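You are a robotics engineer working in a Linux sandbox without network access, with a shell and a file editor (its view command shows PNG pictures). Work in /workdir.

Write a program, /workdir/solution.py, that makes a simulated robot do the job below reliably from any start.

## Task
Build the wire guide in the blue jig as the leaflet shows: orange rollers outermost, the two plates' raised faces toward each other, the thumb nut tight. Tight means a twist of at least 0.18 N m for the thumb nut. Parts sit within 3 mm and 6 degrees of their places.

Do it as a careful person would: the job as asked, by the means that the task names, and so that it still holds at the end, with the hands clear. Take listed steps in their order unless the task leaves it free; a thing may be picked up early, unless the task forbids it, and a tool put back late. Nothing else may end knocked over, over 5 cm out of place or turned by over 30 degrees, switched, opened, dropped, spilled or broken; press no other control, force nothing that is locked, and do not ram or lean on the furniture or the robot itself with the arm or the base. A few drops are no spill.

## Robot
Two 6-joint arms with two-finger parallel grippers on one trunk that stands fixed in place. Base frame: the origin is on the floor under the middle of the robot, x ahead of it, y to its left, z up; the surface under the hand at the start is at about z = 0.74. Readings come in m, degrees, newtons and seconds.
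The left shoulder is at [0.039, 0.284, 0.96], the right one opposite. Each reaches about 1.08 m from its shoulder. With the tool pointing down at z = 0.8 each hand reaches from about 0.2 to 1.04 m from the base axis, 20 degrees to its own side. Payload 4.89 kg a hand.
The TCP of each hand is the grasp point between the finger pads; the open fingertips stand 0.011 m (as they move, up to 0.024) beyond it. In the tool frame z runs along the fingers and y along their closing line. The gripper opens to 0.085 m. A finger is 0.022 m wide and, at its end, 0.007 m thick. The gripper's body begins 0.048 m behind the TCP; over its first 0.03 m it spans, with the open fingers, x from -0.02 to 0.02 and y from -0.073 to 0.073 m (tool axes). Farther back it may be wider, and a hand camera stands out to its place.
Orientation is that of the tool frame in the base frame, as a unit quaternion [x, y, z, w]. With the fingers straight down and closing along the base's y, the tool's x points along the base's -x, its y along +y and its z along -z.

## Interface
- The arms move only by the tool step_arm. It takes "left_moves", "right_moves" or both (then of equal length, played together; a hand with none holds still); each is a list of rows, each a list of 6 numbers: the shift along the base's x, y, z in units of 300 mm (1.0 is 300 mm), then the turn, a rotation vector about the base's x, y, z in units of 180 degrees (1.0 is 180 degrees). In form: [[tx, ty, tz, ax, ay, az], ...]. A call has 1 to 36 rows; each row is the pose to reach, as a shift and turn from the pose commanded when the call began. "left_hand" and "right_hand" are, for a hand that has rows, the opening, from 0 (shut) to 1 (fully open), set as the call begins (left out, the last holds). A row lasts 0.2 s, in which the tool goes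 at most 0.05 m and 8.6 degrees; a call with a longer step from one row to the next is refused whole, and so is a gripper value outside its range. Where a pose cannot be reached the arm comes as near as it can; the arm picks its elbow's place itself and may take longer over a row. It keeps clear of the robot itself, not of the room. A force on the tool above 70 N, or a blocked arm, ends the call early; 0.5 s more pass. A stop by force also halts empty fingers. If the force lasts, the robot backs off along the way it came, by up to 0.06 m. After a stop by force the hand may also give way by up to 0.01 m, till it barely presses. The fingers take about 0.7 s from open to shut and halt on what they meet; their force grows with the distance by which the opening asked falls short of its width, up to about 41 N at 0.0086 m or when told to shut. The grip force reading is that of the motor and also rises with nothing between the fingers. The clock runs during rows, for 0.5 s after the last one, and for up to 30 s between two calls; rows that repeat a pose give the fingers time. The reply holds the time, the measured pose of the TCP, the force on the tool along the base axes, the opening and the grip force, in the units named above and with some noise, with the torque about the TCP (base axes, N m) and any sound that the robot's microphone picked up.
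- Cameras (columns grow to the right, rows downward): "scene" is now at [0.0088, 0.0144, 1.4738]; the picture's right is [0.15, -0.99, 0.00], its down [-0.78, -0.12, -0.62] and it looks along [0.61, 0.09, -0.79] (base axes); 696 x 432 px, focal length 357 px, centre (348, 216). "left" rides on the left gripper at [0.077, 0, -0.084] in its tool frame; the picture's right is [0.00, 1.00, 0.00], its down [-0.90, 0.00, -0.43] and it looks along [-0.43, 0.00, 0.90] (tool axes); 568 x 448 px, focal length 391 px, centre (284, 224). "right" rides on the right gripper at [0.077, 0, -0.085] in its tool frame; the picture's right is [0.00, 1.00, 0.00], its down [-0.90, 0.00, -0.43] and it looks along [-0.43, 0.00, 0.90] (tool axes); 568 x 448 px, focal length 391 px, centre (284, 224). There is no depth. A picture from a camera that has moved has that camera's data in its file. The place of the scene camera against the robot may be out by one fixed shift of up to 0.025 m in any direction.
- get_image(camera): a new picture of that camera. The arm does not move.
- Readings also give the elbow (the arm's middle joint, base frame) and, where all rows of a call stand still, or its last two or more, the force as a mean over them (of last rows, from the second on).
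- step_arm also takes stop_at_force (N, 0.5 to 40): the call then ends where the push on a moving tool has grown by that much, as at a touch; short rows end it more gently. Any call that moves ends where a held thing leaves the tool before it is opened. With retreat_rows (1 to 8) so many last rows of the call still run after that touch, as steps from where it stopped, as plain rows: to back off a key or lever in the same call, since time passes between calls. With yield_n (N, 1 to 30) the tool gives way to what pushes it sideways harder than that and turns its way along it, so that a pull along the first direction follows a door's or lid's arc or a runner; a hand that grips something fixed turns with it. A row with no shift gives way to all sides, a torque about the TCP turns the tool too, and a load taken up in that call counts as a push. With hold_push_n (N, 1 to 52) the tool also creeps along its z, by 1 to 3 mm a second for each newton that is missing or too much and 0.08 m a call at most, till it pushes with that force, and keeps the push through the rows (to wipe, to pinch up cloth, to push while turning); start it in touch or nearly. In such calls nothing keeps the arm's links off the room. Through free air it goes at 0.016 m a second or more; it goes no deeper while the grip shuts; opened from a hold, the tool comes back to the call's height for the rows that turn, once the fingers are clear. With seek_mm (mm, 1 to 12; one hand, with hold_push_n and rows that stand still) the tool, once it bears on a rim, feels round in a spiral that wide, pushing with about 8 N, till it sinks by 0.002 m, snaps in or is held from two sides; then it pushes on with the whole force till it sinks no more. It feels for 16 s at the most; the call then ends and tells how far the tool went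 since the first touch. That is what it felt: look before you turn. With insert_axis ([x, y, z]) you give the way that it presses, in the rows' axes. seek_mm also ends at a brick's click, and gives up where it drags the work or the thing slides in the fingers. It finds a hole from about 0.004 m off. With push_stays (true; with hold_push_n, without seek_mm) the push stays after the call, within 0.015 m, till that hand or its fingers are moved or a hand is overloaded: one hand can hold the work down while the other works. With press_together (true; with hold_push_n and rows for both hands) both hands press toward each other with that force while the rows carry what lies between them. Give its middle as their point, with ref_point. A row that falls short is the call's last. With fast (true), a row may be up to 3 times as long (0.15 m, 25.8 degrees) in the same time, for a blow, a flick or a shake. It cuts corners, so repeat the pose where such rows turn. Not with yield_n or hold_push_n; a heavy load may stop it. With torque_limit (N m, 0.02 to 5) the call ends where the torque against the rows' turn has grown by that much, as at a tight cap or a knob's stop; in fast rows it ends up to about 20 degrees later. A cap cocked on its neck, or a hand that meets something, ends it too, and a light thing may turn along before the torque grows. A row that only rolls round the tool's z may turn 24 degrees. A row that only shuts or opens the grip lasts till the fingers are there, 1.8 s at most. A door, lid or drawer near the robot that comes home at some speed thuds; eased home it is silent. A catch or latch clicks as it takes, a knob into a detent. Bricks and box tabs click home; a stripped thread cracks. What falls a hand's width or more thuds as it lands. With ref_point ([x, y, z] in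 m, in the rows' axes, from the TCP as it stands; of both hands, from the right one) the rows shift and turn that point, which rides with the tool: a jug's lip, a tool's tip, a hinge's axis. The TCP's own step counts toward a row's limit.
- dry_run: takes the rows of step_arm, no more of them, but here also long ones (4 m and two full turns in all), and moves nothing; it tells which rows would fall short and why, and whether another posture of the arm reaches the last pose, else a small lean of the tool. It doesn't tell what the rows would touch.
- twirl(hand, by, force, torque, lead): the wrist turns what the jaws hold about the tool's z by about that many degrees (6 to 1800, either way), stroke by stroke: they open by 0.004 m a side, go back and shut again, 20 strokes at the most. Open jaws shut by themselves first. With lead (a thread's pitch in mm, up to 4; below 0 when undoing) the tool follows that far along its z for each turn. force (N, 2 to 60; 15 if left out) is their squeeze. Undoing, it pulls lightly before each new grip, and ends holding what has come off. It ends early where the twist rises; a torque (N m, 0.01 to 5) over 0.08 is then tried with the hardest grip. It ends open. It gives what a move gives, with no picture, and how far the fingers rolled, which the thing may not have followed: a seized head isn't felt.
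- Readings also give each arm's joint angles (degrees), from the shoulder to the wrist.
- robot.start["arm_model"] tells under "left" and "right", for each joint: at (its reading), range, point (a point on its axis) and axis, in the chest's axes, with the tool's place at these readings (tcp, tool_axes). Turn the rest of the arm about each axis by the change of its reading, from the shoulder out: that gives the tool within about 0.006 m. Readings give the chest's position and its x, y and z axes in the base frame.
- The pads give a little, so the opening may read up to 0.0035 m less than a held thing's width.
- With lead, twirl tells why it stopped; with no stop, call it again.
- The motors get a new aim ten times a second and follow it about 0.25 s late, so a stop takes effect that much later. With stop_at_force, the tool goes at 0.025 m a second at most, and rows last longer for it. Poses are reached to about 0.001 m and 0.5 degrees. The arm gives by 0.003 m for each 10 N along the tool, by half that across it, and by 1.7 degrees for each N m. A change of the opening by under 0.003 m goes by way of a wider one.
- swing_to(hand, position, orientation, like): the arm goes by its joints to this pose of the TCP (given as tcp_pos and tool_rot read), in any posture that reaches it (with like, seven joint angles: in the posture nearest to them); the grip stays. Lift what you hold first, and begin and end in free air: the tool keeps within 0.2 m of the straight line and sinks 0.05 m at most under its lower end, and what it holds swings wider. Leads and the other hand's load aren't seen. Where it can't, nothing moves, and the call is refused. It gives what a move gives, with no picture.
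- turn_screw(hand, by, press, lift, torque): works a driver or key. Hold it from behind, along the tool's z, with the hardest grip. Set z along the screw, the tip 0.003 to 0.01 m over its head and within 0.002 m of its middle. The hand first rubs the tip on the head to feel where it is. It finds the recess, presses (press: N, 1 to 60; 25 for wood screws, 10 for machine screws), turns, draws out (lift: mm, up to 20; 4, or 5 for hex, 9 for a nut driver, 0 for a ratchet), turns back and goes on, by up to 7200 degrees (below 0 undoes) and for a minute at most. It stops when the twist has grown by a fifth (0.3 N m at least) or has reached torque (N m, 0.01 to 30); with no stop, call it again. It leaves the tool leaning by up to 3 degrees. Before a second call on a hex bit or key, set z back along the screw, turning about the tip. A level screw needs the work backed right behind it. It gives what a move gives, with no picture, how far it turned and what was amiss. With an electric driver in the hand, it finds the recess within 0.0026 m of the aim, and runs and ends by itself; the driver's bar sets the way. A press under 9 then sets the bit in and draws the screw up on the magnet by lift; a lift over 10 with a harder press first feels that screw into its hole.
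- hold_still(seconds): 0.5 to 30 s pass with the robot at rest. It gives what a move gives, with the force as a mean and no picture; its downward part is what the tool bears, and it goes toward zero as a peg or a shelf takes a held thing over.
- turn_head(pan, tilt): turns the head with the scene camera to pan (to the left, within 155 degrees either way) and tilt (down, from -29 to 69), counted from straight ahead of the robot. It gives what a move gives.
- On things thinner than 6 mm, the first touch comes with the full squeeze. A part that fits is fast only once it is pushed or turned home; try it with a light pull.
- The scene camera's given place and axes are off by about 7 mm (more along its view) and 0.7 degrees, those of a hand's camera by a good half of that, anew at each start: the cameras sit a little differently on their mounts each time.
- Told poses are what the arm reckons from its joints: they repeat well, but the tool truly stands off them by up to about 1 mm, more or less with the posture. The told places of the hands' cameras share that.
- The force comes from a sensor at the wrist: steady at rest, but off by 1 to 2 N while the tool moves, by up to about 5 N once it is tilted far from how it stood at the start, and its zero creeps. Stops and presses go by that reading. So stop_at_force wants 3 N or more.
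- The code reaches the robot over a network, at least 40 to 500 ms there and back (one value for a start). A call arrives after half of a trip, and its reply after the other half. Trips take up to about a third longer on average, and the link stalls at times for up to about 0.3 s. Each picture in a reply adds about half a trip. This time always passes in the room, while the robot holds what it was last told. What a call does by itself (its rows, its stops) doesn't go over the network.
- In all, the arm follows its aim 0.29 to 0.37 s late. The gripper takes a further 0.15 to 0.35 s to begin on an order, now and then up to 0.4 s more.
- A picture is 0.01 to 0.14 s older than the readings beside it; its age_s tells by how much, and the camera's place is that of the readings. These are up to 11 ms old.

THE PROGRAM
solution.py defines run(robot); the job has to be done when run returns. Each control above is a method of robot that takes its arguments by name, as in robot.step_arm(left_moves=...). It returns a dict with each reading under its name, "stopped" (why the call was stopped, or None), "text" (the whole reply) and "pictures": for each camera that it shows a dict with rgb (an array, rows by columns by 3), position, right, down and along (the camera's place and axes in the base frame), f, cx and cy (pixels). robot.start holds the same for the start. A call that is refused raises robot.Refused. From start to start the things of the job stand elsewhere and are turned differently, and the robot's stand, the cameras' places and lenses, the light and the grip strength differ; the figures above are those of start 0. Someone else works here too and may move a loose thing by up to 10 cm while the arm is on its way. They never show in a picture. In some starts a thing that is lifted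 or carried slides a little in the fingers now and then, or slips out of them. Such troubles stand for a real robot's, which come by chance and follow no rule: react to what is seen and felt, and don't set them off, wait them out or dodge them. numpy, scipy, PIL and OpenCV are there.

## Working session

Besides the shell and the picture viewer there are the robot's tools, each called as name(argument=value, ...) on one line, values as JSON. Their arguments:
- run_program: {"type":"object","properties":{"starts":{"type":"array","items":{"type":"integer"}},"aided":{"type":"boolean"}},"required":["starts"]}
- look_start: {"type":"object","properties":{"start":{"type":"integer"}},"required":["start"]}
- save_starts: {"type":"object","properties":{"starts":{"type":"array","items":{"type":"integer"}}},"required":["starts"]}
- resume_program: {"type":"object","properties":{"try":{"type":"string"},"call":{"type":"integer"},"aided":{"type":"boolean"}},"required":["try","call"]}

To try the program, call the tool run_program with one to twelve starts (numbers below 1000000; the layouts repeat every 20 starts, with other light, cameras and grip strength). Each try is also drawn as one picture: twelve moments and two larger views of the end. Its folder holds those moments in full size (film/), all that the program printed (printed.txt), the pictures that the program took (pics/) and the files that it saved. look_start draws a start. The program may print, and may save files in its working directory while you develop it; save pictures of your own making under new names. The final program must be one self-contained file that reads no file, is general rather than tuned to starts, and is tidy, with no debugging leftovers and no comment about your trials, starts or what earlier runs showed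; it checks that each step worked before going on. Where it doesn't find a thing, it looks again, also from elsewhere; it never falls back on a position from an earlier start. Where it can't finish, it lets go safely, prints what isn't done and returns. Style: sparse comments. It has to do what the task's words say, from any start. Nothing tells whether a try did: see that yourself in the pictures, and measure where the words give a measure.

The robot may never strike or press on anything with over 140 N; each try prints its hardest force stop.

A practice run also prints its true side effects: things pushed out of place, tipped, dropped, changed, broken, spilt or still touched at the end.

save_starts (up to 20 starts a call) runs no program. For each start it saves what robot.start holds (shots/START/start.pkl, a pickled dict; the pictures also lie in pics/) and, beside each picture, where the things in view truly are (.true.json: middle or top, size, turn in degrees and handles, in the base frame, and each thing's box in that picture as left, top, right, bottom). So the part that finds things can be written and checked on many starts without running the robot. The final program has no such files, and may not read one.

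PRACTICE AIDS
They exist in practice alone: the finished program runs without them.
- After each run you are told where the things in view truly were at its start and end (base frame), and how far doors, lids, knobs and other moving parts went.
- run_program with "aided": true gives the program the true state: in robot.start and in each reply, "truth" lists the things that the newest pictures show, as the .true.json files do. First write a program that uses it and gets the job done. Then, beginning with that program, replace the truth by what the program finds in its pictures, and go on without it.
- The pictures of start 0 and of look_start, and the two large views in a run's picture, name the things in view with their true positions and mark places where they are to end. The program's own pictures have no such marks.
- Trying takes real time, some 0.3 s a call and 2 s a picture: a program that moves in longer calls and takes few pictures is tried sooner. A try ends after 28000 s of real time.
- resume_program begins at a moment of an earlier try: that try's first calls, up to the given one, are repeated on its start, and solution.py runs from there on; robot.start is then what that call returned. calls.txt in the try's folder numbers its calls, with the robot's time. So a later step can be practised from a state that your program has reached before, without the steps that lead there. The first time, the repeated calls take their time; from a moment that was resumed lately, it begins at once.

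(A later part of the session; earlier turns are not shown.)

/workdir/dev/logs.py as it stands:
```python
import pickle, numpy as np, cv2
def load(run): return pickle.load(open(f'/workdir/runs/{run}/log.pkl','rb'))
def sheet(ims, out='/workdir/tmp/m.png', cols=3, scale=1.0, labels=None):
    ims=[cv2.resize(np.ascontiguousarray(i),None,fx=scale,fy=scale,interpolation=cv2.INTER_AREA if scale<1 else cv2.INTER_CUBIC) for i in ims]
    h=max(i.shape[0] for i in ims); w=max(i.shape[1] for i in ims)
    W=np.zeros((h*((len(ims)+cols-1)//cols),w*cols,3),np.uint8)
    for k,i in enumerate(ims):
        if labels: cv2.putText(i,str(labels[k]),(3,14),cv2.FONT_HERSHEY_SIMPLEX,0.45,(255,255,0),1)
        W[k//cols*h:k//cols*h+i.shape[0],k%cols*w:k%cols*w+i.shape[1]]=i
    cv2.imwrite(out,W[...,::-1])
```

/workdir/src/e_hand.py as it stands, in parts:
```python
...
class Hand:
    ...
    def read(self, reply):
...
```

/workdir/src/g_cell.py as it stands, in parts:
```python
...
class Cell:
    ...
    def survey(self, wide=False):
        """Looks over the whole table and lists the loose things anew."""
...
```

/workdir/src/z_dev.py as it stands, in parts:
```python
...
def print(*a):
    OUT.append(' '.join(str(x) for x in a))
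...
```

```bash
cd /workdir; cat src/e_hand.py src/f_grasps.py src/g_cell.py
```

```text
# ---------------------------------------------------------------- moving

class Trouble(Exception):
    """Something went otherwise than planned; a new look may mend it."""


class Failure(Exception):
    """The job can't be finished."""


def between(A, B, step, degrees=8):
    """Poses from A to B; the yaw takes the way that never passes 180 degrees."""
    ya, yb = hand_yaw(A), hand_yaw(B)
    Ra = turn('z', -ya) @ A[:3, :3]
    tip = Rot.from_matrix(turn('z', -yb) @ B[:3, :3] @ Ra.T).as_rotvec()
    count = int(max(1, np.ceil(np.linalg.norm(B[:3, 3] - A[:3, 3]) / step),
                    np.ceil(np.hypot(yb - ya, np.degrees(np.linalg.norm(tip))) / degrees)))
    return [pose(A[:3, 3] + s * (B[:3, 3] - A[:3, 3]), turn('z', ya + s * (yb - ya)) @ Rot.from_rotvec(s * tip).as_matrix() @ Ra)
            for s in np.arange(1, count + 1) / count]


class Hand:
    def __init__(self, robot, side):
        self.robot, self.side = robot, side
        self.sign = 1 if side == 'left' else -1
        self.base = np.array(robot.start['arm_model'][side]['point'][0][:2])
        self.part, self.held, self.width = None, None, 0.0
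        self.read(robot.start)
        picture = robot.start['pictures'][side]
        u, _, vt = np.linalg.svd(np.c_[picture['right'], picture['down'], picture['along']])
        self.mount, self.calibrated = inv(self.T) @ pose(picture['position'], u @ vt), False

    def read(self, reply):
        self.T = pose(reply[f'{self.side}_tcp_pos'], Rot.from_quat(reply[f'{self.side}_tool_rot']).as_matrix())
        self.opening = reply[f'{self.side}_opening']
        if self.part:
            self.part.T = self.T @ self.held
            name = self.part.kind.name
            if self.opening < 1.5 * MM or 'left the tool' in (reply['stopped'] or ''):
                self.part = None
                raise Trouble(f'the {name} slipped out')
            if abs(self.opening - self.width) > 2 * MM:
                self.width = self.opening
                raise Trouble(f'the {name} shifted in the fingers')
        return reply['stopped']

    def rows(self, poses):
        turns = [Rot.from_matrix(T[:3, :3] @ self.T[:3, :3].T).as_rotvec() / np.pi for T in poses]
        shifts = [(T[:3, 3] - self.T[:3, 3]) / 0.3 for T in poses]
        return {f'{self.side}_moves': np.c_[shifts, turns].tolist()}

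    def play(self, poses, opening=None, **options):
        if opening is not None:
            options[f'{self.side}_hand'] = float(np.clip(opening / 0.085, 0, 1))
        return self.read(self.robot.step_arm(**self.rows(poses), **options))

    def move(self, *goals, step=0.045, opening=None):
        poses = [T for A, B in zip((self.T,) + goals, goals) for T in between(A, B, step)] + [goals[-1]]
        size = 36 if np.ptp([hand_yaw(T) for T in [self.T] + poses]) < 160 else 20
        for k in range(0, len(poses), size):
            stopped = self.play(poses[k:k + size], None if k else opening)
            if stopped:
                raise Trouble(f'the {self.side} arm was stopped: {stopped}')
        if np.linalg.norm(self.T[:3, 3] - goals[-1][:3, 3]) > 4 * MM:
            raise Trouble(f'the {self.side} arm fell short')

    def feel(self, goal, step, force):
        """Goes straight down to the goal, or till it touches something."""
        height = self.T[2, 3] - goal[2, 3]
        return self.play(between(raised(goal, height), goal, max(step, height / 35)), stop_at_force=force)

    def grip(self, opening):
        self.play([self.T] * 3, opening)

    def release(self, opening):
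        self.part = None
        self.grip(opening)

    def look(self):
        return View(self.robot.get_image(camera=self.side)['pictures'][self.side], self.T, self.mount, self.opening)

    def points(self, opening):
        P = hand_points(round(opening, 3))
        return np.vstack([P, apply(self.held, self.part.model.hull)]) if self.part else P

    def near_enough(self, T):
        wrist = T[:2, 3] - 0.242 * T[:2, 2]
        return -155 < self.sign * hand_yaw(T) < 135 and 0.28 < np.linalg.norm(wrist - self.base) < 0.905

    def reaches(self, T):
        poses = between(self.T, raised(T, 0.06), 0.3, 25) + [T]
        return 'every row is in reach' in self.robot.dry_run(**self.rows(poses))['text']


# ---------------------------------------------------------------- grasps

Grasp = namedtuple('Grasp', 'T width cost')
STEEPEST, FLATTEST = 28, -62


def right_way_up(part):
    """The part's pose with its z upward, if it looks the same from both ends."""
    alike = part.kind in (PIN, ORANGE, WHITE, SPACER)
    return turned(part.kind, part.T, FLIP) if alike and part.T[2, 2] < 0 else part.T


def standing_grasps(part, leans):
    """From above, the fingers on both sides of a part that stands on one of its ends."""
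    kind, T, width, tip = part.kind, part.T, part.kind.width, part.kind.tip
    if T[2, 2] < 0:
        T = turned(kind, T, FLIP)
        width, tip = (38, 3) if kind is PLATE else (width, tip)
    places = (0, -20, 20) if kind is PLATE else (0,)
    for spin in range(0, 360, {PLATE: 180, BOLT: 90}.get(kind, 6)):
        for lean in leans:
            height = tip + 10 * np.cos(np.radians(lean)) + 11 * np.sin(np.radians(abs(lean)))
            for x in places:
                G = T @ hand_pose((x * MM, 0, height * MM), spin, lean) @ pose((0, 0, 10 * MM - tip_reach(width * MM)))
                yield Grasp(G, width * MM, abs(lean) / 10 + abs(x) / 10)


def corner_grasp(part, foot, axis, yaw, lean, along, beyond):
    """The fingers' lowest corner lies `along` the axis from the foot and `beyond` it (mm)."""
    R = hand_pose((0, 0, 0), yaw, lean)[:3, :3]
    corner = foot + (axis * along + np.cross(R[:, 1], axis) * -beyond) * MM
    return pose(corner - R @ (11 * MM, 0, tip_reach(part.kind.width * MM)), R)


def turning_grasps(part):
    """Grasps from which a turn about the closing line stands the part up, or lays it down if it is on its head."""
    kind, tilt = part.kind, tilt_of(part.T)
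    if tilt > 165:
        T = turned(kind, part.T, FLIP)
        for yaw in range(-150, 150, 10):
            yield Grasp(corner_grasp(part, T[:3, 3], T[:3, 2], yaw, STEEPEST, 3, 9), kind.width * MM, 0)
        return
    for T in [part.T] + [turned(kind, part.T, FLIP)] * (kind not in (BOLT, NUT)):
        tilt, axis = tilt_of(T), T[:3, 2]
        if tilt < 96:
            lean = STEEPEST * min(tilt, 90) / 90
            along = {PIN: 15, BOLT: 12}.get(kind, 3) + 22 * np.sin(np.radians(tilt - lean))
            for beyond in (11, 8, 5.5, 3):
                G = corner_grasp(part, T[:3, 3], axis, np.degrees(np.arctan2(-axis[1], -axis[0])), lean, along, beyond)
                yield Grasp(G, kind.width * MM, 1 - beyond / 11)


def lying_grasps(part):
    """From above, across a lying part or from end to end."""
    axis, length = part.T[:3, 2], part.model.height
    heading = np.degrees(np.arctan2(axis[1], axis[0]))
    for spin, width in ((0, part.kind.width * MM), (180, part.kind.width * MM), (90, length), (270, length)):
        shifts = (0, -8, 8) if width != length else (0,) * (abs(axis[2]) < 0.3)
        for shift in shifts:
            for lean in (0, 14, 26):
                for beyond in (8, 5.5, 3):
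                    tip = part.centre + axis * shift * MM + (0, 0, (11 * np.sin(np.radians(lean)) - beyond) * MM)
                    G = hand_pose(tip, heading + spin, lean) @ pose((0, 0, -tip_reach(width)))
                    yield Grasp(G, width, 1 - beyond / 8 + abs(shift) / 8 + lean / 10 + 2 * (width == length))


# ---------------------------------------------------------------- the work place

HIGH = 1.05
# x, y, yaw, lean of the left hand: the usual round, and a wider one that looks from other sides
ROUND = [(0.6, 0.38, 0, 10), (0.35, 0.38, 0, 0), (0.35, 0.1, 0, 0), (0.35, -0.18, 0, 0), (0.6, -0.18, 0, 10), (0.6, 0.1, 0, 10)]
WIDE_ROUND = [(0.74, 0.55, -60, 0), (0.6, 0.66, 0, 5), (0.35, 0.64, 0, 0), (0.45, 0.25, -90, 0), (0.3, -0.22, -60, 5),
              (0.55, -0.22, -45, 20), (0.7, -0.05, -30, 10), (0.78, 0.2, -90, 0), (0.7, 0.1, 80, 0)]
# yaw and lean of close views
ANGLES = [(70, 0), (10, -15), (-45, 15), (-90, 0)]


class Cell:
    """Knows where things are, and moves the hands among them."""

    def __init__(self, robot):
        self.robot, self.left, self.right = robot, Hand(robot, 'left'), Hand(robot, 'right')
        self.leaflet = self.jig = self.stand = None
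        self.loose, self.built, self.table = [], [], np.zeros((0, 2), np.float32)

    def things(self, *but):
        return [t for t in (self.leaflet, self.jig, self.stand, *self.built, *self.loose) if t and t not in but]

    def near(self, place, radius, *but):
        return [t for t in self.things(self.leaflet, *but) if t.model.distance(apply(inv(t.T), place)) < radius]

    def on_table(self, place, margin=0.0):
        return cv2.pointPolygonTest(self.table, (float(place[0]), float(place[1])), True) > margin

    def needed(self, kind):
        return sum(step.kind is kind for step in STEPS[len(self.built):])

    def park(self, hand):
        goal = hand_pose((0.35, 0.52 * hand.sign, HIGH), 0)
        if np.linalg.norm(hand.T[:3, 3] - goal[:3, 3]) > 0.01:
            self.carry(hand, goal)

    def travel(self, hand, goal, opening=None):
        self.park(self.right if hand is self.left else self.left)
        self.carry(hand, goal, opening)

    def carry(self, hand, goal, opening=None):
        """Up, across at the lowest height that clears everything, and down."""
        points, things = hand.points(max(hand.opening, opening or 0)), self.things(hand.part)
        z = max(T[2, 3] + max(0, TABLE + 0.04 - apply(T, points)[:, 2].min()) for T in (hand.T, goal))
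        for z in np.arange(z, z + 0.35, 0.012):
            A, B = raised(hand.T, z - hand.T[2, 3]), raised(goal, z - goal[2, 3])
            if gaps([A] + between(A, B, 0.015), points, things).min() > 0.012:
                break
        way = [T for T, end in ((A, hand.T), (B, goal)) if T[2, 3] - end[2, 3] > MM] + [goal]
        if opening is not None and way[0] is A and gaps([hand.T], points, things)[0] < 0.012:
            hand.move(way.pop(0))
        hand.move(*way, opening=opening)

    def look_at(self, hand, place, yaw, lean, distance):
        """A picture of the place from as near to this yaw, lean and distance as the hand can come."""
        changes = [(a, b, c) for a in (0, -15, 15, -30, 30, -50, 50) for b in (0, 10, 20, 30) for c in (0, 0.03, 0.06, 0.1, 0.16)]
        for a, b, c in sorted(changes, key=lambda v: abs(v[0]) / 20 + v[1] / 10 + v[2] / 0.04):
            T = hand_pose(place, yaw + a, lean + b) @ pose((0, 0, -distance - c))
            if hand.near_enough(T) and gaps([T], hand_points(0.085), self.things())[0] > 0.015 and hand.reaches(T):
                self.travel(hand, T, 0.085)
                return hand.look()
        return None

    def look_round(self, hand, place, distance):
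        angles = [(yaw * hand.sign, lean) for yaw, lean in ANGLES]
        angles = min(angles, angles[::-1], key=lambda a: abs(a[0][0] - hand_yaw(hand.T)))
        return [view for yaw, lean in angles if (view := self.look_at(hand, place, yaw, lean, distance))]

    def overlook(self, stations):
        views = []
        for x, y, yaw, lean in stations:
            self.travel(self.left, hand_pose((x, y, HIGH), yaw, lean), 0.085)
            views.append(self.left.look())
        self.table = cv2.convexHull(np.vstack([self.table] + [v.table_points() for v in views]).astype(np.float32))[:, 0]
        return views

    def calibrate(self, hand, thing):
        """Finds how the hand's camera truly sits, from views of a thing of known shape. Returns the thing's pose."""
        model, others = thing.model, self.near(thing.centre, 0.15, thing)
        views, seen = [], []
        for view in self.look_round(hand, apply(thing.T, (0, 0, model.height)), 0.09):
            T = match([view], thing.kind, [thing.T] * 20, [5, 5, 3, 0, 0, 1.5])[0][0]
            T = fit([view], model, T, [3, 3, 3, 0.7, 0.7, 1], others=others).T
            views.append(view)
            seen.append(T)
        place = lambda x, view: view.T @ inv(view.tool @ hand.mount @ twist(x[:6])) @ thing.T @ twist(x[6:])
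        spread = np.array([5, 5, 5, 1, 1, 1, 9, 9, 0.3, 0.01, 0.01, 3])
        misses = lambda x: np.concatenate([x / spread] + [
            (apply(place(x, v), model.body[:8]) - apply(T, model.body[:8])).ravel() / MM for v, T in zip(views, seen)])
        rough = least_squares(misses, np.zeros(12), loss='soft_l1').x
        x, met = solve(views, model, lambda x, view: place(rough + x, view), spread, (5, 4, 3, 2, 2, 1.5), others=others)
        if len(views) < 2 or (met > 0.2).mean() < 0.5:
            raise Trouble(f'the {hand.side} camera could not be checked against the {thing.kind.name}')
        hand.mount, hand.calibrated = hand.mount @ twist((rough + x)[:6]), True
        return thing.T @ twist((rough + x)[6:]), views

    def find_jig(self, views):
        """Finds the leaflet and the jig, and sets the left camera right by the jig."""
        self.leaflet = find_leaflet(views)
        for view in views:
            view.explain(self.things(self.jig))
        self.jig = next(iter(find(views, JIG, self.on_table)), None)
        if not self.jig:
            raise Trouble('the jig is not in sight')
        T, close = self.calibrate(self.left, self.jig)
        close = [View(v.picture, v.tool, self.left.mount, v.opening) for v in close]
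        self.jig.T = max((T, T @ flat(0, 0, 0, 180)), key=lambda T: fit(close, POCKET, T, [0.5, 0.5, 0, 0, 0, 0]).merit)
        views = [View(v.picture, v.tool, self.left.mount, v.opening) for v in views]
        self.leaflet = find_leaflet(views)
        return views

    def move_stand(self, T):
        self.stand.T = T
        for part in self.loose:
            if part.slot is not None:
                part.T = T @ part.slot

    def survey(self, wide=False):
        """Looks over the whole table and lists the loose things anew."""
        views = self.overlook(WIDE_ROUND + ROUND if wide else ROUND)
        if not self.left.calibrated:
            views = self.find_jig(views)
        self.loose = [part for part in self.loose if part.slot is not None]
        for view in views:
            view.explain(self.things(self.stand, *self.loose))
        stand = next((t for t in find(views, STAND, self.on_table) if t.sure), None)
        if stand and not self.stand:
            self.stand = stand
            self.loose = [Thing(BOLT, None, flat(STAND_POCKET * MM, 0, 12 * MM))]
            self.loose += [Thing(PIN, None, flat(x * MM, 0, 4 * MM)) for x in STAND_HOLES]
        if stand:
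            self.move_stand(stand.T)
        elif not self.stand:
            raise Trouble('the axle stand is not in sight')
        for view in views:
            view.explain([self.stand] + self.loose)
        for kind in (PLATE, ORANGE, SPACER, NUT, WHITE):
            self.loose += find(views, kind, self.on_table)[:self.needed(kind)]
        for kind in (PLATE, ORANGE, SPACER, NUT, WHITE, BOLT, PIN):
            while len(self.parts(kind)) < self.needed(kind) and (found := recognise(views, kind, self.on_table, [])):
                self.loose.append(Thing(kind, found.T, sure=False))
                for view in views:
                    view.explain(self.loose[-1:])

    def parts(self, kind):
        return [part for part in self.loose if part.kind is kind]

    def examine(self, part):
        """Finds out from several sides how a part lies that is at or near its listed place."""
        part.slot = None
        for _ in range(2):
            place = part.centre
            views = self.look_round(self.left, place, 0.085)
            for view in views:
                view.explain(self.things(part))
            allowed = lambda p: self.on_table(p) and np.linalg.norm(p - place) < 0.14
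            found = recognise(views, part.kind, allowed, self.near(place, 0.08, part))
            if not found:
                break
            part.T, part.sure = settled(part.kind, found.T), found.share > 0.4
            if part.sure and np.linalg.norm(part.centre - place) < 0.03:
                return
        if not (found and part.sure):
            self.loose.remove(part)
            raise Trouble(f'the {part.kind.name} is not where it was')

    def check_place(self, view, part):
        """Refines the part's place by a view from right above it. Tells whether it is there."""
        others = self.near(part.centre, 0.06, part)
        if part.slot is not None:
            stand = fit([view], STAND.model, self.stand.T, [3, 3, 0.3, 0, 0, 1.5], others=self.near(self.stand.centre, 0.1, self.stand))
            if stand.share < 0.45:
                raise Trouble('the axle stand is not where it was')
            self.move_stand(stand.T)
            return True
        spins = part.kind in (PLATE, BOLT) or 15 < tilt_of(part.T) < 165
        found = fit([view], part.model, part.T, [3, 3, 0.2, 0, 0, 2 * spins], others=others)
        if found.share < 0.5:
            return False
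        part.T = found.T
        view.explain(self.things())
        close = lambda p: np.linalg.norm(p - part.centre) < 0.09
        if any(t.sure for kind in (PLATE, ORANGE, SPACER, NUT, WHITE) for t in find([view], kind, close)):
            raise Trouble('something has been put beside the ' + part.kind.name)
        return True
```

```bash
cd /workdir; cat src/h_job.py src/z_dev.py dev/ns.py dev/t4.py
```

```text
# ---------------------------------------------------------------- the job

class Job(Cell):
    def goal(self, step):
        return self.jig.T @ flat(step.x * MM, 0, step.z * MM) @ (FLIP if step.flipped else np.eye(4))

    def choose_grasp(self, hand, part, grasps):
        """The grasp in reach with the most room on both sides of the fingers, and the opening for it."""
        things, options = self.things(part), []
        for grasp in grasps:
            if not hand.near_enough(grasp.T):
                continue
            for slack in (14, 8, 5):
                opening = grasp.width + slack * MM
                gap, above = gaps([grasp.T, raised(grasp.T, 5 * MM)], hand.points(opening), things) / MM
                if gap > 0.4 and above > 1.5:
                    awkward = abs(hand_yaw(grasp.T) + 45 * hand.sign) / 100
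                    options.append((min(above, slack / 2, 6) - grasp.cost - awkward, grasp, opening))
                    if above > slack / 2:
                        break
        options.sort(key=lambda option: -option[0])
        return next((option[1:] for option in options[:25] if hand.reaches(option[1].T)), None)

    def pick(self, hand, part, grasp, opening):
        """Takes the part. Returns False if it turned out to lie otherwise than listed."""
        if not hand.calibrated:
            self.calibrate(hand, self.stand)
        G, before = grasp.T, part.T
        above = part.hull[:, 2].max() - apply(G, hand.points(opening))[:, 2].min() + (0.022 if part.slot is None else 0.032)
        self.travel(hand, raised(G, above), opening)
        if not self.check_place(hand.look(), part):
            part.sure = False
            return False
        G = part.T @ inv(before) @ G
        if gaps([raised(G, 2 * MM)], hand.points(opening), self.things(part))[0] < 0.5 * MM:
            return False
        hand.move(raised(G, above - 0.012), step=0.01)
        hand.feel(G, 4 * MM, 6)
        if hand.T[2, 3] - G[2, 3] > 2 * MM:
            raise Trouble(f'the fingers met something on the way to the {part.kind.name}')
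        hand.grip(0)
        if not max(grasp.width - 3.5 * MM, 1.5 * MM) < hand.opening < grasp.width + 2 * MM:
            hand.release(opening)
            raise Trouble(f'the fingers missed the {part.kind.name}')
        held = inv(G) @ part.T
        held[:3, 3] += apply(inv(hand.T), part.centre) * (1, 0, 1) - apply(held, part.model.middle)
        hand.part, hand.held, hand.width, part.slot = part, held, hand.opening, None
        hand.move(raised(hand.T, 0.025), step=0.008)
        return True

    def check_hold(self, hand):
        """Sees whether the part has slid in the fingers, and takes that into account."""
        part, view, look = hand.part, [hand.look()], dict(margin=2)
        still = fit(view, part.model, part.T, [0.3, 0.3, 0.3, 0, 0, 0], **look)
        slid = fit(view, part.model, part.T, [0, 0, 6, 0, 0, 0], **look)
        if part.kind is PLATE or slid.share < 0.4:
            slid = fit(view, part.model, slid.T, [3, 0, 3, 0, 4, 0], hand.T[:3, :3], **look)
        if max(still.share, slid.share) < 0.35:
            raise Trouble(f'the {part.kind.name} sits askew in the fingers')
        if np.abs(apply(slid.T, part.model.hull) - part.hull).max() > 1.5 * MM and slid.merit > 0.9 * still.merit:
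            part.T, hand.held = slid.T, inv(hand.T) @ slid.T

    def free_places(self, part):
        """Places on the open table that both hands reach, nearest first."""
        grid = np.array([(x, y, TABLE) for x in np.arange(0.3, 0.76, 0.03) for y in np.arange(-0.25, 0.5, 0.03)])
        grid = np.array([p for p in grid if self.on_table(p, 0.09) and np.linalg.norm(p[:2] - self.left.base) < 0.8])
        room = np.min([t.model.distance(apply(inv(t.T), grid)) for t in self.things(part)], axis=0)
        room -= np.linalg.norm(part.model.hull - part.model.middle, axis=1).max()
        cost = np.linalg.norm(grid - part.centre, axis=1) - 8 * np.minimum(room, 0.06)
        return grid[np.argsort(cost)][room[np.argsort(cost)] > 0.015]

    def landing(self, hand, part, held, width, upright):
        """A pose of the hand in which the held part rests on the table, or a pin stands in the axle stand."""
        kind, axis = part.kind, DOWN[:3, :3] @ held[:3, 2]
        plumb = np.degrees(np.arctan2(axis[0], axis[2]))
        if abs(axis[1]) > 0.7:
            leans = [] if upright else [0]
        else:
            turns = (0,) + (180,) * (kind not in (BOLT, NUT)) if upright else (90, -90) * (kind is not PLATE)
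            leans = [lean for lean in wrap(plumb + np.array(turns)) if FLATTEST - 7 < lean < STEEPEST + 4]
        if upright and kind is PIN:
            taken = [t.slot[0, 3] / MM for t in self.parts(PIN) if t.slot is not None]
            places = [apply(self.stand.T, (x * MM, 0, 4 * MM)) for x in STAND_HOLES if not np.isclose(x, taken).any()]
        else:
            places = self.free_places(part)[:40:2]
        options = []
        for lean in leans:
            for rank, place in enumerate(places):
                outward = np.degrees(np.arctan2(*(place[:2] - hand.base)[::-1]))
                # A flat hand must lie across the arm, or the wrist would come down on the table.
                yaws = [outward + side + d for side in (90, -90) for d in range(-30, 31, 10)] if lean < -35 else range(-120, 121, 20)
                for yaw in yaws:
                    P = hand_pose((0, 0, 0), yaw, lean)
                    T = P @ held
                    P[:3, 3] = place - (*apply(T, part.model.middle)[:2], apply(T, part.model.hull)[:, 2].min())
                    foot_astray = 0 if upright else abs(np.degrees(np.arctan2(-T[1, 2], -T[0, 2])) + 30) / 40
                    if hand.near_enough(P):
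                        options.append((rank / 2 + foot_astray + abs(wrap(yaw - hand_yaw(part.T @ inv(held)))) / 90, P))
        points, things = hand_points(round(width + 10 * MM, 3)), self.things(part)
        options.sort(key=lambda option: option[0])
        return next((P for _, P in options[:200] if gaps([raised(P, 5 * MM)], points, things)[0] > 2.5 * MM
                     and gaps([raised(P, 0.012)], points, things)[0] > 8 * MM and hand.reaches(P)), None)

    def set_down(self, hand):
        part = hand.part
        for upright in (True, False):
            P = self.landing(hand, part, hand.held, hand.width, upright)
            if P is not None:
                break
        else:
            raise Failure(f'there is no room to put the {part.kind.name} down')
        racked = upright and part.kind is PIN
        self.travel(hand, raised(P, 0.028 if racked else 0.014))
        hand.feel(raised(P, -5 * MM), 2 * MM, 4)
        short = hand.T[2, 3] - P[2, 3]
        if racked and short > 8 * MM:
            hand.play([hand.T] * 2, hold_push_n=6, seek_mm=4, insert_axis=[0, 0, -1])
            short = hand.T[2, 3] - P[2, 3]
        hand.release(hand.width + 10 * MM)
        hand.move(raised(hand.T, 0.05), step=0.012)
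        part.T, part.sure = settled(part.kind, raised(part.T, -short)), racked or upright and short < 8 * MM
        if racked:
            part.slot = flat(min(STAND_HOLES, key=lambda x: abs(x * MM - apply(inv(self.stand.T), part.centre)[0])) * MM, 0, 4 * MM)
            self.move_stand(self.stand.T)
            if short > 8 * MM:
                part.slot = None
                raise Trouble('the pin did not go into the axle stand')

    def rearrange(self, part):
        """Stands a fallen part up, or takes a part to where the left hand can do more with it."""
        tilt = tilt_of(right_way_up(part))
        standing = part.kind is PLATE or tilt < 15
        choices = [(self.left, turning_grasps(part))] * (not standing)
        for hand in (self.left, self.right):
            choices.append((hand, standing_grasps(part, (0, 12, 24, -15)) if standing or tilt > 165 else lying_grasps(part)))
        for hand, grasps in choices:
            if choice := self.choose_grasp(hand, part, grasps):
                if self.pick(hand, part, *choice):
                    self.set_down(hand)
                return
        raise Failure(f'neither hand can get at the {part.kind.name}')

    def fetch(self, step):
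        """Works toward having the step's part in the left hand, and tells whether it is there."""
        parts = self.parts(step.kind)
        if len(parts) < self.needed(step.kind) and not (parts and self.searched):
            raise Trouble(f'a {step.kind.name} is missing')
        for part in parts:
            if not part.sure:
                self.examine(part)
        if step.kind is PLATE:
            parts = [part for part in parts if (part.T[2, 2] < 0) == step.flipped]
            if not parts:
                raise Trouble('no plate lies with the right face up')
        part = min(parts, key=lambda t: (t.slot is not None, np.linalg.norm(t.centre - self.jig.centre)))
        part.T = right_way_up(part)
        if step.kind is PLATE or tilt_of(part.T) < 15:
            leans = (0, 10, 18, 26) if step.kind in (PIN, BOLT) else (0,)
            if choice := self.choose_grasp(self.left, part, standing_grasps(part, leans)):
                return self.pick(self.left, part, *choice)
        self.rearrange(part)
        return False

    def seat(self, step):
        """The step's goal, spun so that the fingers hold the part across the jig or wherever they have room."""
        hand, goal = self.left, self.goal(step)
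        goals = [goal @ flat(0, 0, 0, spin) for spin in range(0, 360, {PLATE: 360, BOLT: 90}.get(step.kind, 2))]
        wish = wrap(2 * (yaw_of(goal) + 90)) / 2 - 90 * (step.kind is not BOLT)
        goals.sort(key=lambda T: abs(hand_yaw(T @ inv(hand.held)) - wish))
        points, things = hand_points(round(hand.width + 8 * MM, 3)), self.things(hand.part)
        for T in goals:
            P = T @ inv(hand.held)
            if gaps([raised(P, 2 * MM)], points, things)[0] > 2 * MM and hand.reaches(P):
                return T
        raise Trouble(f'the hand has no room at the place of the {step.name}')

    def insert(self, step):
        """Lowers the held part into its place until it is felt to be home."""
        hand, goal = self.left, self.seat(step)
        aim = lambda dz: raised(goal @ inv(hand.held), dz * MM)
        short = lambda: (hand.T[2, 3] - aim(0)[2, 3]) / MM
        force = 5 if step.kind is NUT else 12
        self.travel(hand, aim(step.entry + 12))
        for _ in range(3):
            self.check_hold(hand)
            hand.move(aim(step.entry + 5), step=4 * MM)
            hand.feel(aim(-7), 3 * MM, force)
            if short() > 1.5:
                self.check_hold(hand)
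            if short() > 1.5:
                hand.play([hand.T] * 2, hold_push_n=force, seek_mm=3, insert_axis=[0, 0, -1])
            if short() < (10 if step.kind in (ORANGE, WHITE, SPACER) else 1.8):
                return
            hand.move(raised(hand.T, (step.entry + 12 - short()) * MM), step=6 * MM)
        raise Trouble(f'the {step.name} does not go in')

    def in_place(self, step, others, views=()):
        """Whether the step's part is seen in its place, in the given views or from two more sides."""
        goal = self.goal(step)
        top = apply(goal, step.kind.model.middle)
        loose = 1.5 * (step.kind in (PIN, BOLT))
        seen = lambda view: view and fit([view], step.kind.model, goal, [0.7, 0.7, 0.5, loose, loose, 0.3], others=others).share > 0.55
        return any(map(seen, views)) or any(seen(self.look_at(self.left, top, yaw, 0, 0.09)) for yaw in (-10, -60))

    def put(self, step):
        hand, part = self.left, self.left.part
        self.insert(step)
        hand.release(hand.width + 8 * MM)
        part.T = self.goal(step)
        hand.move(raised(hand.T, 0.045), step=0.01)
        if not self.in_place(step, self.built, [hand.look()]):
            raise Trouble(f'the {step.name} is not seen in its place')
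        self.loose.remove(part)
        self.built.append(part)

    def tighten(self, step):
        """Sets the held nut on the bolt and runs it down until the twist has risen."""
        hand, nut = self.left, self.left.part
        self.insert(step)
        held, seat = hand.held, self.goal(step._replace(z=NUT_SEAT))
        hand.part = None
        for _ in range(8):
            stopped = hand.read(self.robot.twirl(hand='left', by=1800, force=15, torque=NUT_TORQUE, lead=THREAD_PITCH))
            found = fit([hand.look()], NUT.model, raised(seat, (hand.T @ held)[2, 3] - seat[2, 3]), [0.5, 0.5, 3, 0, 0, 0], margin=4)
            nut.T, high = found.T, found.T[2, 3] - seat[2, 3]
            if found.share < 0.45:
                break
            if stopped and 'torque asked for' in stopped and high < 1.2 * MM:
                hand.move(raised(hand.T, 0.05), step=0.01)
                self.loose.remove(nut)
                self.built.append(nut)
                return
        raise Trouble('the thumb nut does not run down tight')

    def recover(self, count):
        """Frees the hands and finds out anew how things stand."""
        for hand in (self.left, self.right):
            if hand.part:
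                self.set_down(hand)
        self.survey(wide=count > 0 and self.lacking)
        step = STEPS[len(self.built)]
        self.lacking = len([t for t in self.parts(step.kind) if t.sure]) < self.needed(step.kind)
        self.searched = count > 2
        if self.built and self.lacking and step.kind is not NUT and self.in_place(step, self.built):
            self.built.append(Thing(step.kind, self.goal(step)))
            self.survey()

    def build(self):
        troubles, upset, self.lacking, self.searched = 0, True, True, False
        self.left.move(raised(self.left.T, max(0.0, HIGH - self.left.T[2, 3])))
        self.right.move(raised(self.right.T, max(0.0, HIGH - self.right.T[2, 3])))
        for _ in range(80):
            try:
                if upset:
                    self.recover(troubles)
                    upset = False
                step = STEPS[len(self.built)]
                if self.fetch(step):
                    (self.tighten if step.kind is NUT else self.put)(step)
                    troubles = 0
            except Trouble as trouble:
                print(f'Looking again: {trouble}.')
                troubles, upset = troubles + 1, True
                if troubles > 6:
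                    raise Failure(trouble)
            if len(self.built) == len(STEPS):
                return
        raise Failure('too many tries')

    def withdraw(self):
        for hand in (self.left, self.right):
            if hand.part:
                self.set_down(hand)
            self.park(hand)


def run(robot):
    job = Job(robot)
    try:
        job.build()
        print('The wire guide is built and the thumb nut is tight.')
    except (Failure, robot.Refused) as why:
        print(f'Stopped: {why}. Not done: {", ".join(step.name for step in STEPS[len(job.built):])}.')
    try:
        job.withdraw()
    except (Trouble, Failure, robot.Refused) as why:
        print(f'The hands could not be taken clear: {why}.')


# ================================================================ dev harness
import pickle, time, traceback, sys
LOG, OUT = [], []
_print = print
def print(*a):
    OUT.append(' '.join(str(x) for x in a))
_run = run
def _names(ts): return [(t.kind.name, t.T.copy(), t.sure) for t in ts]
def _caller():
    f = sys._getframe(2); n = []
    while f:
        if f.f_code.co_name in ('survey', 'calibrate', 'examine', 'pick', 'check_hold', 'in_place', 'put', 'tighten', 'set_down'): n.append(f.f_code.co_name)
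        f = f.f_back
    return n[0] if n else '?'
def run(robot):
    S = dict(job=None, truth=[], t0=time.time())
    init = Job.__init__
    def job_init(self, r):
        init(self, r); S['job'] = self
    Job.__init__ = job_init
    def look(self):
        r = robot.get_image(camera=self.side); pic = r['pictures'][self.side]; j = S['job']
        S['truth'] = r.get('truth') or []
        small = dict(pic); small['rgb'] = cv2.imencode('.png', np.ascontiguousarray(pic['rgb']))[1]
        LOG.append(dict(tag=_caller(), pic=small, tool=self.T, mount=self.mount, opening=self.opening, side=self.side, truth=S['truth'], step=len(j.built),
                        things=_names(j.things()), held=(self.part.kind.name, self.held) if self.part else None))
        return View(pic, self.T, self.mount, self.opening)
    Hand.look = look
    TRUE = {'bolt': 'square head bolt'}
    def err(t):
        c = [u for u in S['truth'] if u['name'] == TRUE.get(t.kind.name, t.kind.name)]
        if not c: return f'{t.kind.name} {t.centre.round(3)} tilt {tilt_of(t.T):.0f}'
        u = min(c, key=lambda u: np.linalg.norm(t.centre - u['centre']))
        return f"{t.kind.name} {t.centre.round(3)} tilt {tilt_of(t.T):.0f}/{u['tilt']} err {((t.centre - u['centre']) * 1000).round(1)}"
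    def wrap_method(cls, name, after=None, before=None):
        f = getattr(cls, name)
        def g(self, *a, **k):
            if before: before(self, *a, **k)
            r = f(self, *a, **k)
            if after: after(self, r, *a, **k)
            return r
        setattr(cls, name, g)
    wrap_method(Cell, 'calibrate', lambda j, r, h, t: print(f'  cal {h.side} #{len(LOG)}', r[0][:3, 3].round(4), round(yaw_of(r[0]), 2), len(r[1])))
    wrap_method(Cell, 'survey', lambda j, r, **k: print(f'  survey #{len(LOG)}', k, [f"{t.kind.name}{'' if t.sure else '? ' + str(t.centre.round(3))}" for t in j.loose if t.slot is None]))
    wrap_method(Cell, 'examine', lambda j, r, t: print(f'  examine #{len(LOG)}', err(t)))
    wrap_method(Cell, 'check_place', lambda j, r, v, t: print(f'  place #{len(LOG)}', r, err(t)))
    wrap_method(Job, 'pick', lambda j, r, h, t, g, o: print(f'  pick {h.side} {r} yaw {hand_yaw(g.T):.0f} lean {np.degrees(np.arcsin(-g.T[2, 0])):.0f} slack {(o - g.width) * 1000:.0f} width {h.opening * 1000:.1f}'))
    def hold_before(j, h): S['held'] = h.held
    wrap_method(Job, 'check_hold', lambda j, r, h: print(f'  hold #{len(LOG)}', 'same' if h.held is S['held'] else 'SLID ' + str(((h.held - S['held'])[:3, 3] * 1000).round(1)), err(h.part)), hold_before)
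    wrap_method(Job, 'insert', lambda j, r, s: print(f'  insert {s.name}: short {(j.left.part.T[2, 3] - j.goal(s)[2, 3]) * 1000:.1f} side {((j.left.part.T[:2, 3] - j.goal(s)[:2, 3]) * 1000).round(1)} t={S["t"]:.0f} real={time.time() - S["t0"]:.0f}'))
    wrap_method(Job, 'in_place', lambda j, r, s, *a: print(f'  in_place #{len(LOG)} {s.name} {r}'))
    wrap_method(Job, 'set_down', lambda j, r, h: print(f'  set down {h.side} at {h.T[:3, 3].round(3)} yaw {hand_yaw(h.T):.0f} lean {np.degrees(np.arcsin(-h.T[2, 0])):.0f}'))
    def read_before(h, reply):
        S['t'] = reply.get('t', 0)
        extra = [l for l in reply['text'].split('\n') if not l.startswith(('t:', 'left', 'right', 'chest', 'head', 'stopped', 'truth'))]
        stop = reply['stopped']
        if reply is not robot.start and (extra or (stop and 'changed by as much' not in stop)): print('    >', stop, str(extra)[:300])
    wrap_method(Hand, 'read', None, read_before)
    if DROPS:
        rng = np.random.default_rng(int(abs(robot.start['pictures']['left']['rgb'].astype(int).sum())) + SEED); done = set()
        def drop(j, step):
            h = j.left
            if step.name in done or not any(step.name.startswith(d) for d in DROPS): return
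            done.add(step.name)
            if rng.random() > DROP_CHANCE: return
            goal = raised(j.seat(step) @ inv(h.held), (step.entry + 12) * MM)
            f = rng.uniform(*DROP_AT); mid = between(h.T, goal, 0.002)
            T = mid[min(len(mid) - 1, int(f * len(mid)))]; T = raised(T, max(h.T[2, 3], goal[2, 3]) - T[2, 3] + rng.uniform(0, 0.02))
            T = T @ pose(rot=turn('y', rng.uniform(*DROP_TILT) * (0.3 if step.kind is PLATE else 1)))
            while gaps([T], h.points(0.085), j.things(h.part))[0] < 0.01: T = raised(T, 0.005)
            if not h.reaches(T): return
            j.travel(h, T); print('  DROP', step.name, round(f, 2), h.part.centre.round(3), round(tilt_of(h.part.T)))
            h.release(h.width + 0.02); h.grip(0)
            raise Trouble('dropped on purpose')
        wrap_method(Job, 'insert', None, drop)
    if not TWIRL:
        def fake(j, step):
            j.insert(step); nut = j.left.part; j.left.release(0.04); j.left.move(raised(j.left.T, 0.05)); j.loose.remove(nut); j.built.append(nut)
        Job.tighten = fake
    try:
        _run(robot)
    except Exception:
        print(traceback.format_exc())
    pickle.dump(LOG, open('log.pkl', 'wb'))
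    open('out.txt', 'w').write('\n'.join(OUT) + '\n')
    _print(OUT[-1][-400:])
import sys, glob, os, time; sys.path.insert(0,'/workdir/dev')
from logs import *
for f in sorted(glob.glob('/workdir/src/[a-y]_*.py')): exec(compile(open(f).read(), f, 'exec'))
def mk(e, mount=None):
    v=View(e['pic'],e['tool'],e['mount'] if mount is None else mount,e['opening']); v.rgb=np.ascontiguousarray(e['pic']['rgb']); return v
def crop(v,P,r,scale=4,draw=None):
    c=v.project(np.array(P)); M=np.array([[scale,0,r*scale-c[0]*scale],[0,scale,r*scale-c[1]*scale]])
    im=cv2.warpAffine(v.rgb,M,(int(2*r*scale),int(2*r*scale)),flags=cv2.INTER_CUBIC)
    if draw is not None:
        for q in v.project(draw)@M[:,:2].T+M[:,2]: cv2.circle(im,tuple(np.round(q).astype(int)),1,(0,255,0),-1)
    return im
NAME={'square head bolt':BOLT,'rail plate':PLATE,'axle pin':PIN,'orange roller':ORANGE,'white roller':WHITE,'spacer':SPACER,'thumb nut':NUT,'axle stand':STAND,'leaflet':LEAFLET}
def paint(v):
    im=(v.rgb*0.5).astype(np.uint8)
    for c,col in dict(red=(255,0,0),orange=(255,140,0),yellow=(255,255,0),blue=(0,80,255),pale=(0,255,255)).items():
        im[v.clues[c]>0.3]=col
    im[v.clues['pale']==0]//=2
    return im
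KINDS={k.name:k for k in (LEAFLET,JIG,STAND,PLATE,BOLT,PIN,ORANGE,WHITE,SPACER,NUT)}
def load2(run):
    L=load(run)
    for e in L:
        if e['pic']['rgb'].ndim<3: e['pic']['rgb']=cv2.imdecode(e['pic']['rgb'],cv2.IMREAD_COLOR)
    return L
def things_of(e): return [Thing(KINDS[n],T,sure=s) for n,T,s in e['things']]
def overlay(v,pairs,scale=1):
    im=cv2.resize(v.rgb,None,fx=scale,fy=scale,interpolation=cv2.INTER_CUBIC)
    for m,T in pairs:
        P=m.hull if isinstance(m,Easel) else v.visible_edges(m,T,margin=2)[0]
        for q in (v.project(apply(T,P))+0.5)*scale-0.5:
            if abs(q).max()<5000: cv2.circle(im,tuple(np.round(q).astype(int)),0 if scale<2 else 1,(0,255,0),-1)
    return im
exec(open('/workdir/dev/ns.py').read())
L=load2('010_start5')
es=[e for e in L if e['tag']=='calibrate'][:4]
jig=[t for t in things_of(es[0]) if t.kind is JIG][0]; print(jig.T[:3,3],yaw_of(jig.T))
ims=[]
for e in es:
    v=mk(e)
    P,sc=match([v],JIG,[jig.T]*20,[5,5,3,0,0,1.5]); T=P[0]
    f=fit([v],JIG.model,T,[3,3,3,0.7,0.7,1]); print(T[:3,3].round(4),yaw_of(T).round(1),sc[0],f.T[:3,3].round(4),f.share)
    ims+= [overlay(v,[(JIG.model,T)]),overlay(v,[(JIG.model,f.T)])]
sheet(ims,cols=4,scale=0.8)
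```

```bash
cd /workdir; cat dev/logs.py; ls; ls runs; ls dev; ls runs/010_start5 runs/009_* | head -60; cat runs/010_start17/out.txt | head -50
```

```text
import pickle, numpy as np, cv2
def load(run): return pickle.load(open(f'/workdir/runs/{run}/log.pkl','rb'))
def sheet(ims, out='/workdir/tmp/m.png', cols=3, scale=1.0, labels=None):
    ims=[cv2.resize(np.ascontiguousarray(i),None,fx=scale,fy=scale,interpolation=cv2.INTER_AREA if scale<1 else cv2.INTER_CUBIC) for i in ims]
    h=max(i.shape[0] for i in ims); w=max(i.shape[1] for i in ims)
    W=np.zeros((h*((len(ims)+cols-1)//cols),w*cols,3),np.uint8)
    for k,i in enumerate(ims):
        if labels: cv2.putText(i,str(labels[k]),(3,14),cv2.FONT_HERSHEY_SIMPLEX,0.45,(255,255,0),1)
        W[k//cols*h:k//cols*h+i.shape[0],k%cols*w:k%cols*w+i.shape[1]]=i
    cv2.imwrite(out,W[...,::-1])
build.sh
dev
pics
runs
shots
solution.py
src
start0
tmp
002_start0
003_start0
004_start0
005_start0
006_start1
007_start1
008_start2
008_start3
008_start4
008_start5
009_start10
009_start11
009_start12
009_start13
009_start14
009_start15
009_start17
009_start4
009_start6
009_start7
009_start8
009_start9
010_start17
010_start5
base.py
core1.py
dims.py
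exp1.py
exp2.py
exp3.py
geo.py
hand.py
logs.py
mk.py
models.py
mont.py
ns.py
rect.py
t1.py
t2.py
t3.py
t4.py
t_survey.py
view.py
vision.py
runs/009_start10:
calls.txt
film
film.png
log.pkl
pics
printed.txt
solution.py

runs/009_start11:
calls.txt
film
film.png
log.pkl
pics
printed.txt
solution.py

runs/009_start12:
calls.txt
film
film.png
log.pkl
pics
printed.txt
solution.py

runs/009_start13:
calls.txt
film
film.png
log.pkl
pics
printed.txt
solution.py

runs/009_start14:
calls.txt
film
film.png
log.pkl
pics
printed.txt
solution.py

runs/009_start15:
calls.txt
film
film.png
log.pkl
pics
printed.txt
solution.py

runs/009_start17:
calls.txt
film
film.png
log.pkl
pics
  cal left #10 [0.7601 0.0798 0.74  ] 90.35 4
  survey #10 {'wide': False} ['rail plate', 'rail plate', 'orange roller', 'orange roller', 'spacer', 'thumb nut', 'white roller', 'white roller']
  place #11 True bolt [ 0.728 -0.231  0.783] tilt 0/0 err [  -3.5 -160.2    0.2]
  pick left True yaw -1 lean 10 slack 14 width 4.9
  hold #12 same bolt [0.759 0.12  0.799] tilt 0/0 err [ 28.3 190.9  16.4]
  hold #13 same bolt [0.761 0.12  0.789] tilt 0/0 err [ 30.4 191.4   5.8]
    > None ['the left tool went since the first touch: [0.0027, 0.0006, -0.0026]']
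  hold #14 same bolt [0.763 0.121 0.795] tilt 0/0 err [ 31.9 191.9  12.5]
  hold #15 same bolt [0.761 0.12  0.786] tilt 0/0 err [ 29.7 191.1   3. ]
    > None ['the left tool went since the first touch: [0.0014, 0.002, -0.0029]']
  insert bolt: short 1.7 side [1.3 1.5] t=95 real=123
Looking again: the left arm fell short.
  survey #21 {'wide': False} ['rail plate', 'rail plate? [0.705 0.351 0.746]', 'orange roller', 'orange roller', 'spacer? [0.605 0.156 0.753]', 'thumb nut', 'white roller', 'white roller', 'bolt? [ 0.904 -0.552  0.758]']
Looking again: the bolt is not where it was.
  survey #36 {'wide': True} ['rail plate', 'rail plate', 'orange roller', 'orange roller', 'spacer', 'thumb nut', 'white roller', 'white roller', 'bolt? [ 0.328 -0.16   0.731]']
Looking again: the bolt is not where it was.
  survey #59 {'wide': True} ['rail plate', 'rail plate', 'orange roller', 'orange roller', 'spacer', 'thumb nut', 'white roller', 'white roller', 'bolt? [ 0.329 -0.168  0.729]']
Looking again: the bolt is not where it was.
  survey #82 {'wide': True} ['rail plate', 'rail plate', 'orange roller', 'orange roller', 'spacer', 'thumb nut', 'white roller', 'white roller', 'bolt? [ 0.329 -0.136  0.727]']
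Looking again: the bolt is not where it was.
  survey #105 {'wide': True} ['rail plate', 'rail plate', 'orange roller', 'orange roller', 'spacer', 'thumb nut', 'white roller', 'white roller', 'bolt? [ 0.329 -0.164  0.727]']
  examine #113 bolt [ 0.328 -0.051  0.748] tilt 90/0 err [-403.4   20.1  -35.5]
  place #114 False bolt [ 0.328 -0.051  0.748] tilt 90/0 err [-403.4   20.1  -35.5]
  pick left False yaw -89 lean 28 slack 14 width 19.2
  examine #122 bolt [0.328 0.017 0.748] tilt 89/0 err [-402.5   88.3  -34.6]
  place #123 True bolt [0.327 0.017 0.748] tilt 89/0 err [-404.3   87.9  -34.5]
Looking again: the fingers missed the bolt.
  survey #138 {'wide': True} ['rail plate', 'rail plate', 'orange roller', 'orange roller', 'spacer', 'thumb nut', 'white roller', 'white roller', 'bolt? [ 0.327 -0.41   0.752]']
Looking again: the left arm fell short.
Stopped: the left arm fell short. Not done: bolt, lower plate, pin 4, pin 3, pin 2, pin 1, roller 4, roller 3, roller 2, roller 1, spacer, upper plate, thumb nut.
```

View /workdir/start0/pics/000_scene.png

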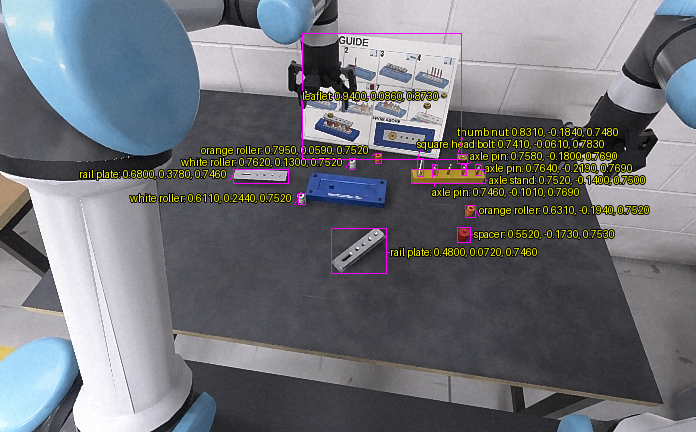

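```bash
cd /workdir; cat dev/t_survey.py; python3 - <<'E'
exec(open('/workdir/dev/ns.py').read())
L=load('009_start10')
from collections import Counter
print(Counter(e['tag'] for e in L))
e=[e for e in L if e['tag']=='cal'][0]
print(e.keys()); print([t['name'] for t in e['truth']]); print(e['truth'][0])
print(e['pic']['rgb'].shape)
import pickle
S=pickle.load(open('tmp/survey.pkl','rb')); print(type(S), len(S)); 
k=list(S)[0] if isinstance(S,dict) else 0
print(k, type(S[k])); 
E
```

```text
exec(open('/workdir/dev/ns.py').read())
S=pickle.load(open('/workdir/tmp/survey.pkl','rb'))
for k in S:
    if len(sys.argv)>1 and k not in sys.argv[1:]: continue
    t0=time.time()
    mount=[e for e in S[k] if 'find' in e['tag']][0]['mount']
    if k=='009_start17': mount=S[k][0]['mount']
    es=[e for e in S[k] if e['tag']=='survey']
    views=[mk(e,mount) for e in es]
    truth={}
    for e in es:
        for t in e['truth']: truth[(t['name'],tuple(t['centre']))]=t
    leaf=find_leaflet(views)
    lt=([t for t in truth.values() if t['name']=='leaflet']+[dict(centre=[0,0,0],yaw=0)])[0]
    print('==',k,'leaflet',None if leaf is None else (np.round((leaf.centre-lt['centre'])*1000,1),round(yaw_of(leaf.T)-lt['yaw'],1)))
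    for v in views: v.explain(leaf)
    ims=[paint(v) for v in views]
    for kind in (JIG,STAND,PLATE,ORANGE,SPACER,NUT,WHITE):
        fs=find(views,kind); ts=[t for t in truth.values() if NAME[t['name']] is kind]
        s=''
        for f in fs:
            if kind is JIG: s+=f' [{f.centre.round(3)} {yaw_of(f.T):.1f} sc {f.score:.2f} sh {f.share:.2f}]'; continue
            t=min(ts,key=lambda t:np.linalg.norm(f.centre-t['centre'])); d=np.linalg.norm(f.centre-t['centre'])*1000
            if d>200 and f.share*f.score<0.5: s+=' (x)'; continue
            bad=d>4 or (kind in (PLATE,STAND) and (abs(wrap(yaw_of(f.T)-t['yaw']))>3 or abs(tilt_of(f.T)-t['tilt'])>5))
            s+=f" [{d:.1f} sc {f.score:.2f} sh {f.share:.2f}{' BAD %s %.0f/%.0f'%(f.centre.round(3),wrap(yaw_of(f.T)-t['yaw']),tilt_of(f.T)-t['tilt']) if bad else ''}]"
        print('  ',kind.name,s,'' if kind is JIG or len(fs)>=len(ts) else 'COUNT')
        if kind is STAND and fs:
            for x in STAND_HOLES:
                for v in views: v.explain(Thing(PIN,fs[0].T@flat(x*MM,0,0.004)))
            for v in views: v.explain(Thing(BOLT,fs[0].T@flat(STAND_POCKET*MM,0,0.012)))
    print('   time',round(time.time()-t0,1))
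    sheet(ims,cols=3,scale=0.9)
Counter({'survey': 6, 'cal': 4, 'roller0 relay find': 2, 'bolt find': 1, 'bolt lifted': 1, 'bolt above': 1, 'bolt done': 1, 'plate1 find': 1, 'plate1 lifted': 1, 'plate1 above': 1, 'plate1 done': 1, 'pin3 find': 1, 'pin3 lifted': 1, 'pin3 above': 1, 'pin3 done': 1, 'pin2 find': 1, 'pin2 lifted': 1, 'pin2 above': 1, 'pin2 done': 1, 'pin1 find': 1, 'pin1 lifted': 1, 'pin1 above': 1, 'pin1 done': 1, 'pin0 find': 1, 'pin0 lifted': 1, 'pin0 above': 1, 'pin0 done': 1, 'roller3 find': 1, 'roller3 lifted': 1, 'roller3 above': 1, 'roller3 done': 1, 'roller2 find': 1, 'roller2 lifted': 1, 'roller2 above': 1, 'roller2 done': 1, 'roller1 find': 1, 'roller1 lifted': 1, 'roller1 above': 1, 'roller1 done': 1, 'roller0 relay lifted': 1, 'roller0 find': 1, 'roller0 lifted': 1, 'roller0 above': 1, 'roller0 done': 1, 'spacer find': 1, 'spacer lifted': 1, 'spacer above': 1, 'spacer done': 1, 'plate2 find': 1, 'plate2 lifted': 1, 'plate2 above': 1, 'plate2 done': 1, 'nut find': 1, 'nut lifted': 1, 'nut above': 1, 'nut on': 1, 'nut done': 1})
dict_keys(['tag', 'pic', 'tool', 'opening', 'mount', 'truth', 'side'])
['square head bolt', 'rail plate', 'rail plate', 'axle pin', 'orange roller', 'axle pin', 'white roller', 'axle pin', 'white roller', 'axle pin', 'orange roller', 'spacer', 'thumb nut', 'leaflet', 'axle stand']
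{'name': 'square head bolt', 'centre': [0.766, -0.019, 0.783], 'size': [0.012, 0.012, 0.063], 'yaw': -89.0, 'tilt': 0, 'foot_top_z': [0.752, 0.815]}
(448, 568, 3)
<class 'dict'> 16
007_start1 <class 'list'>
```

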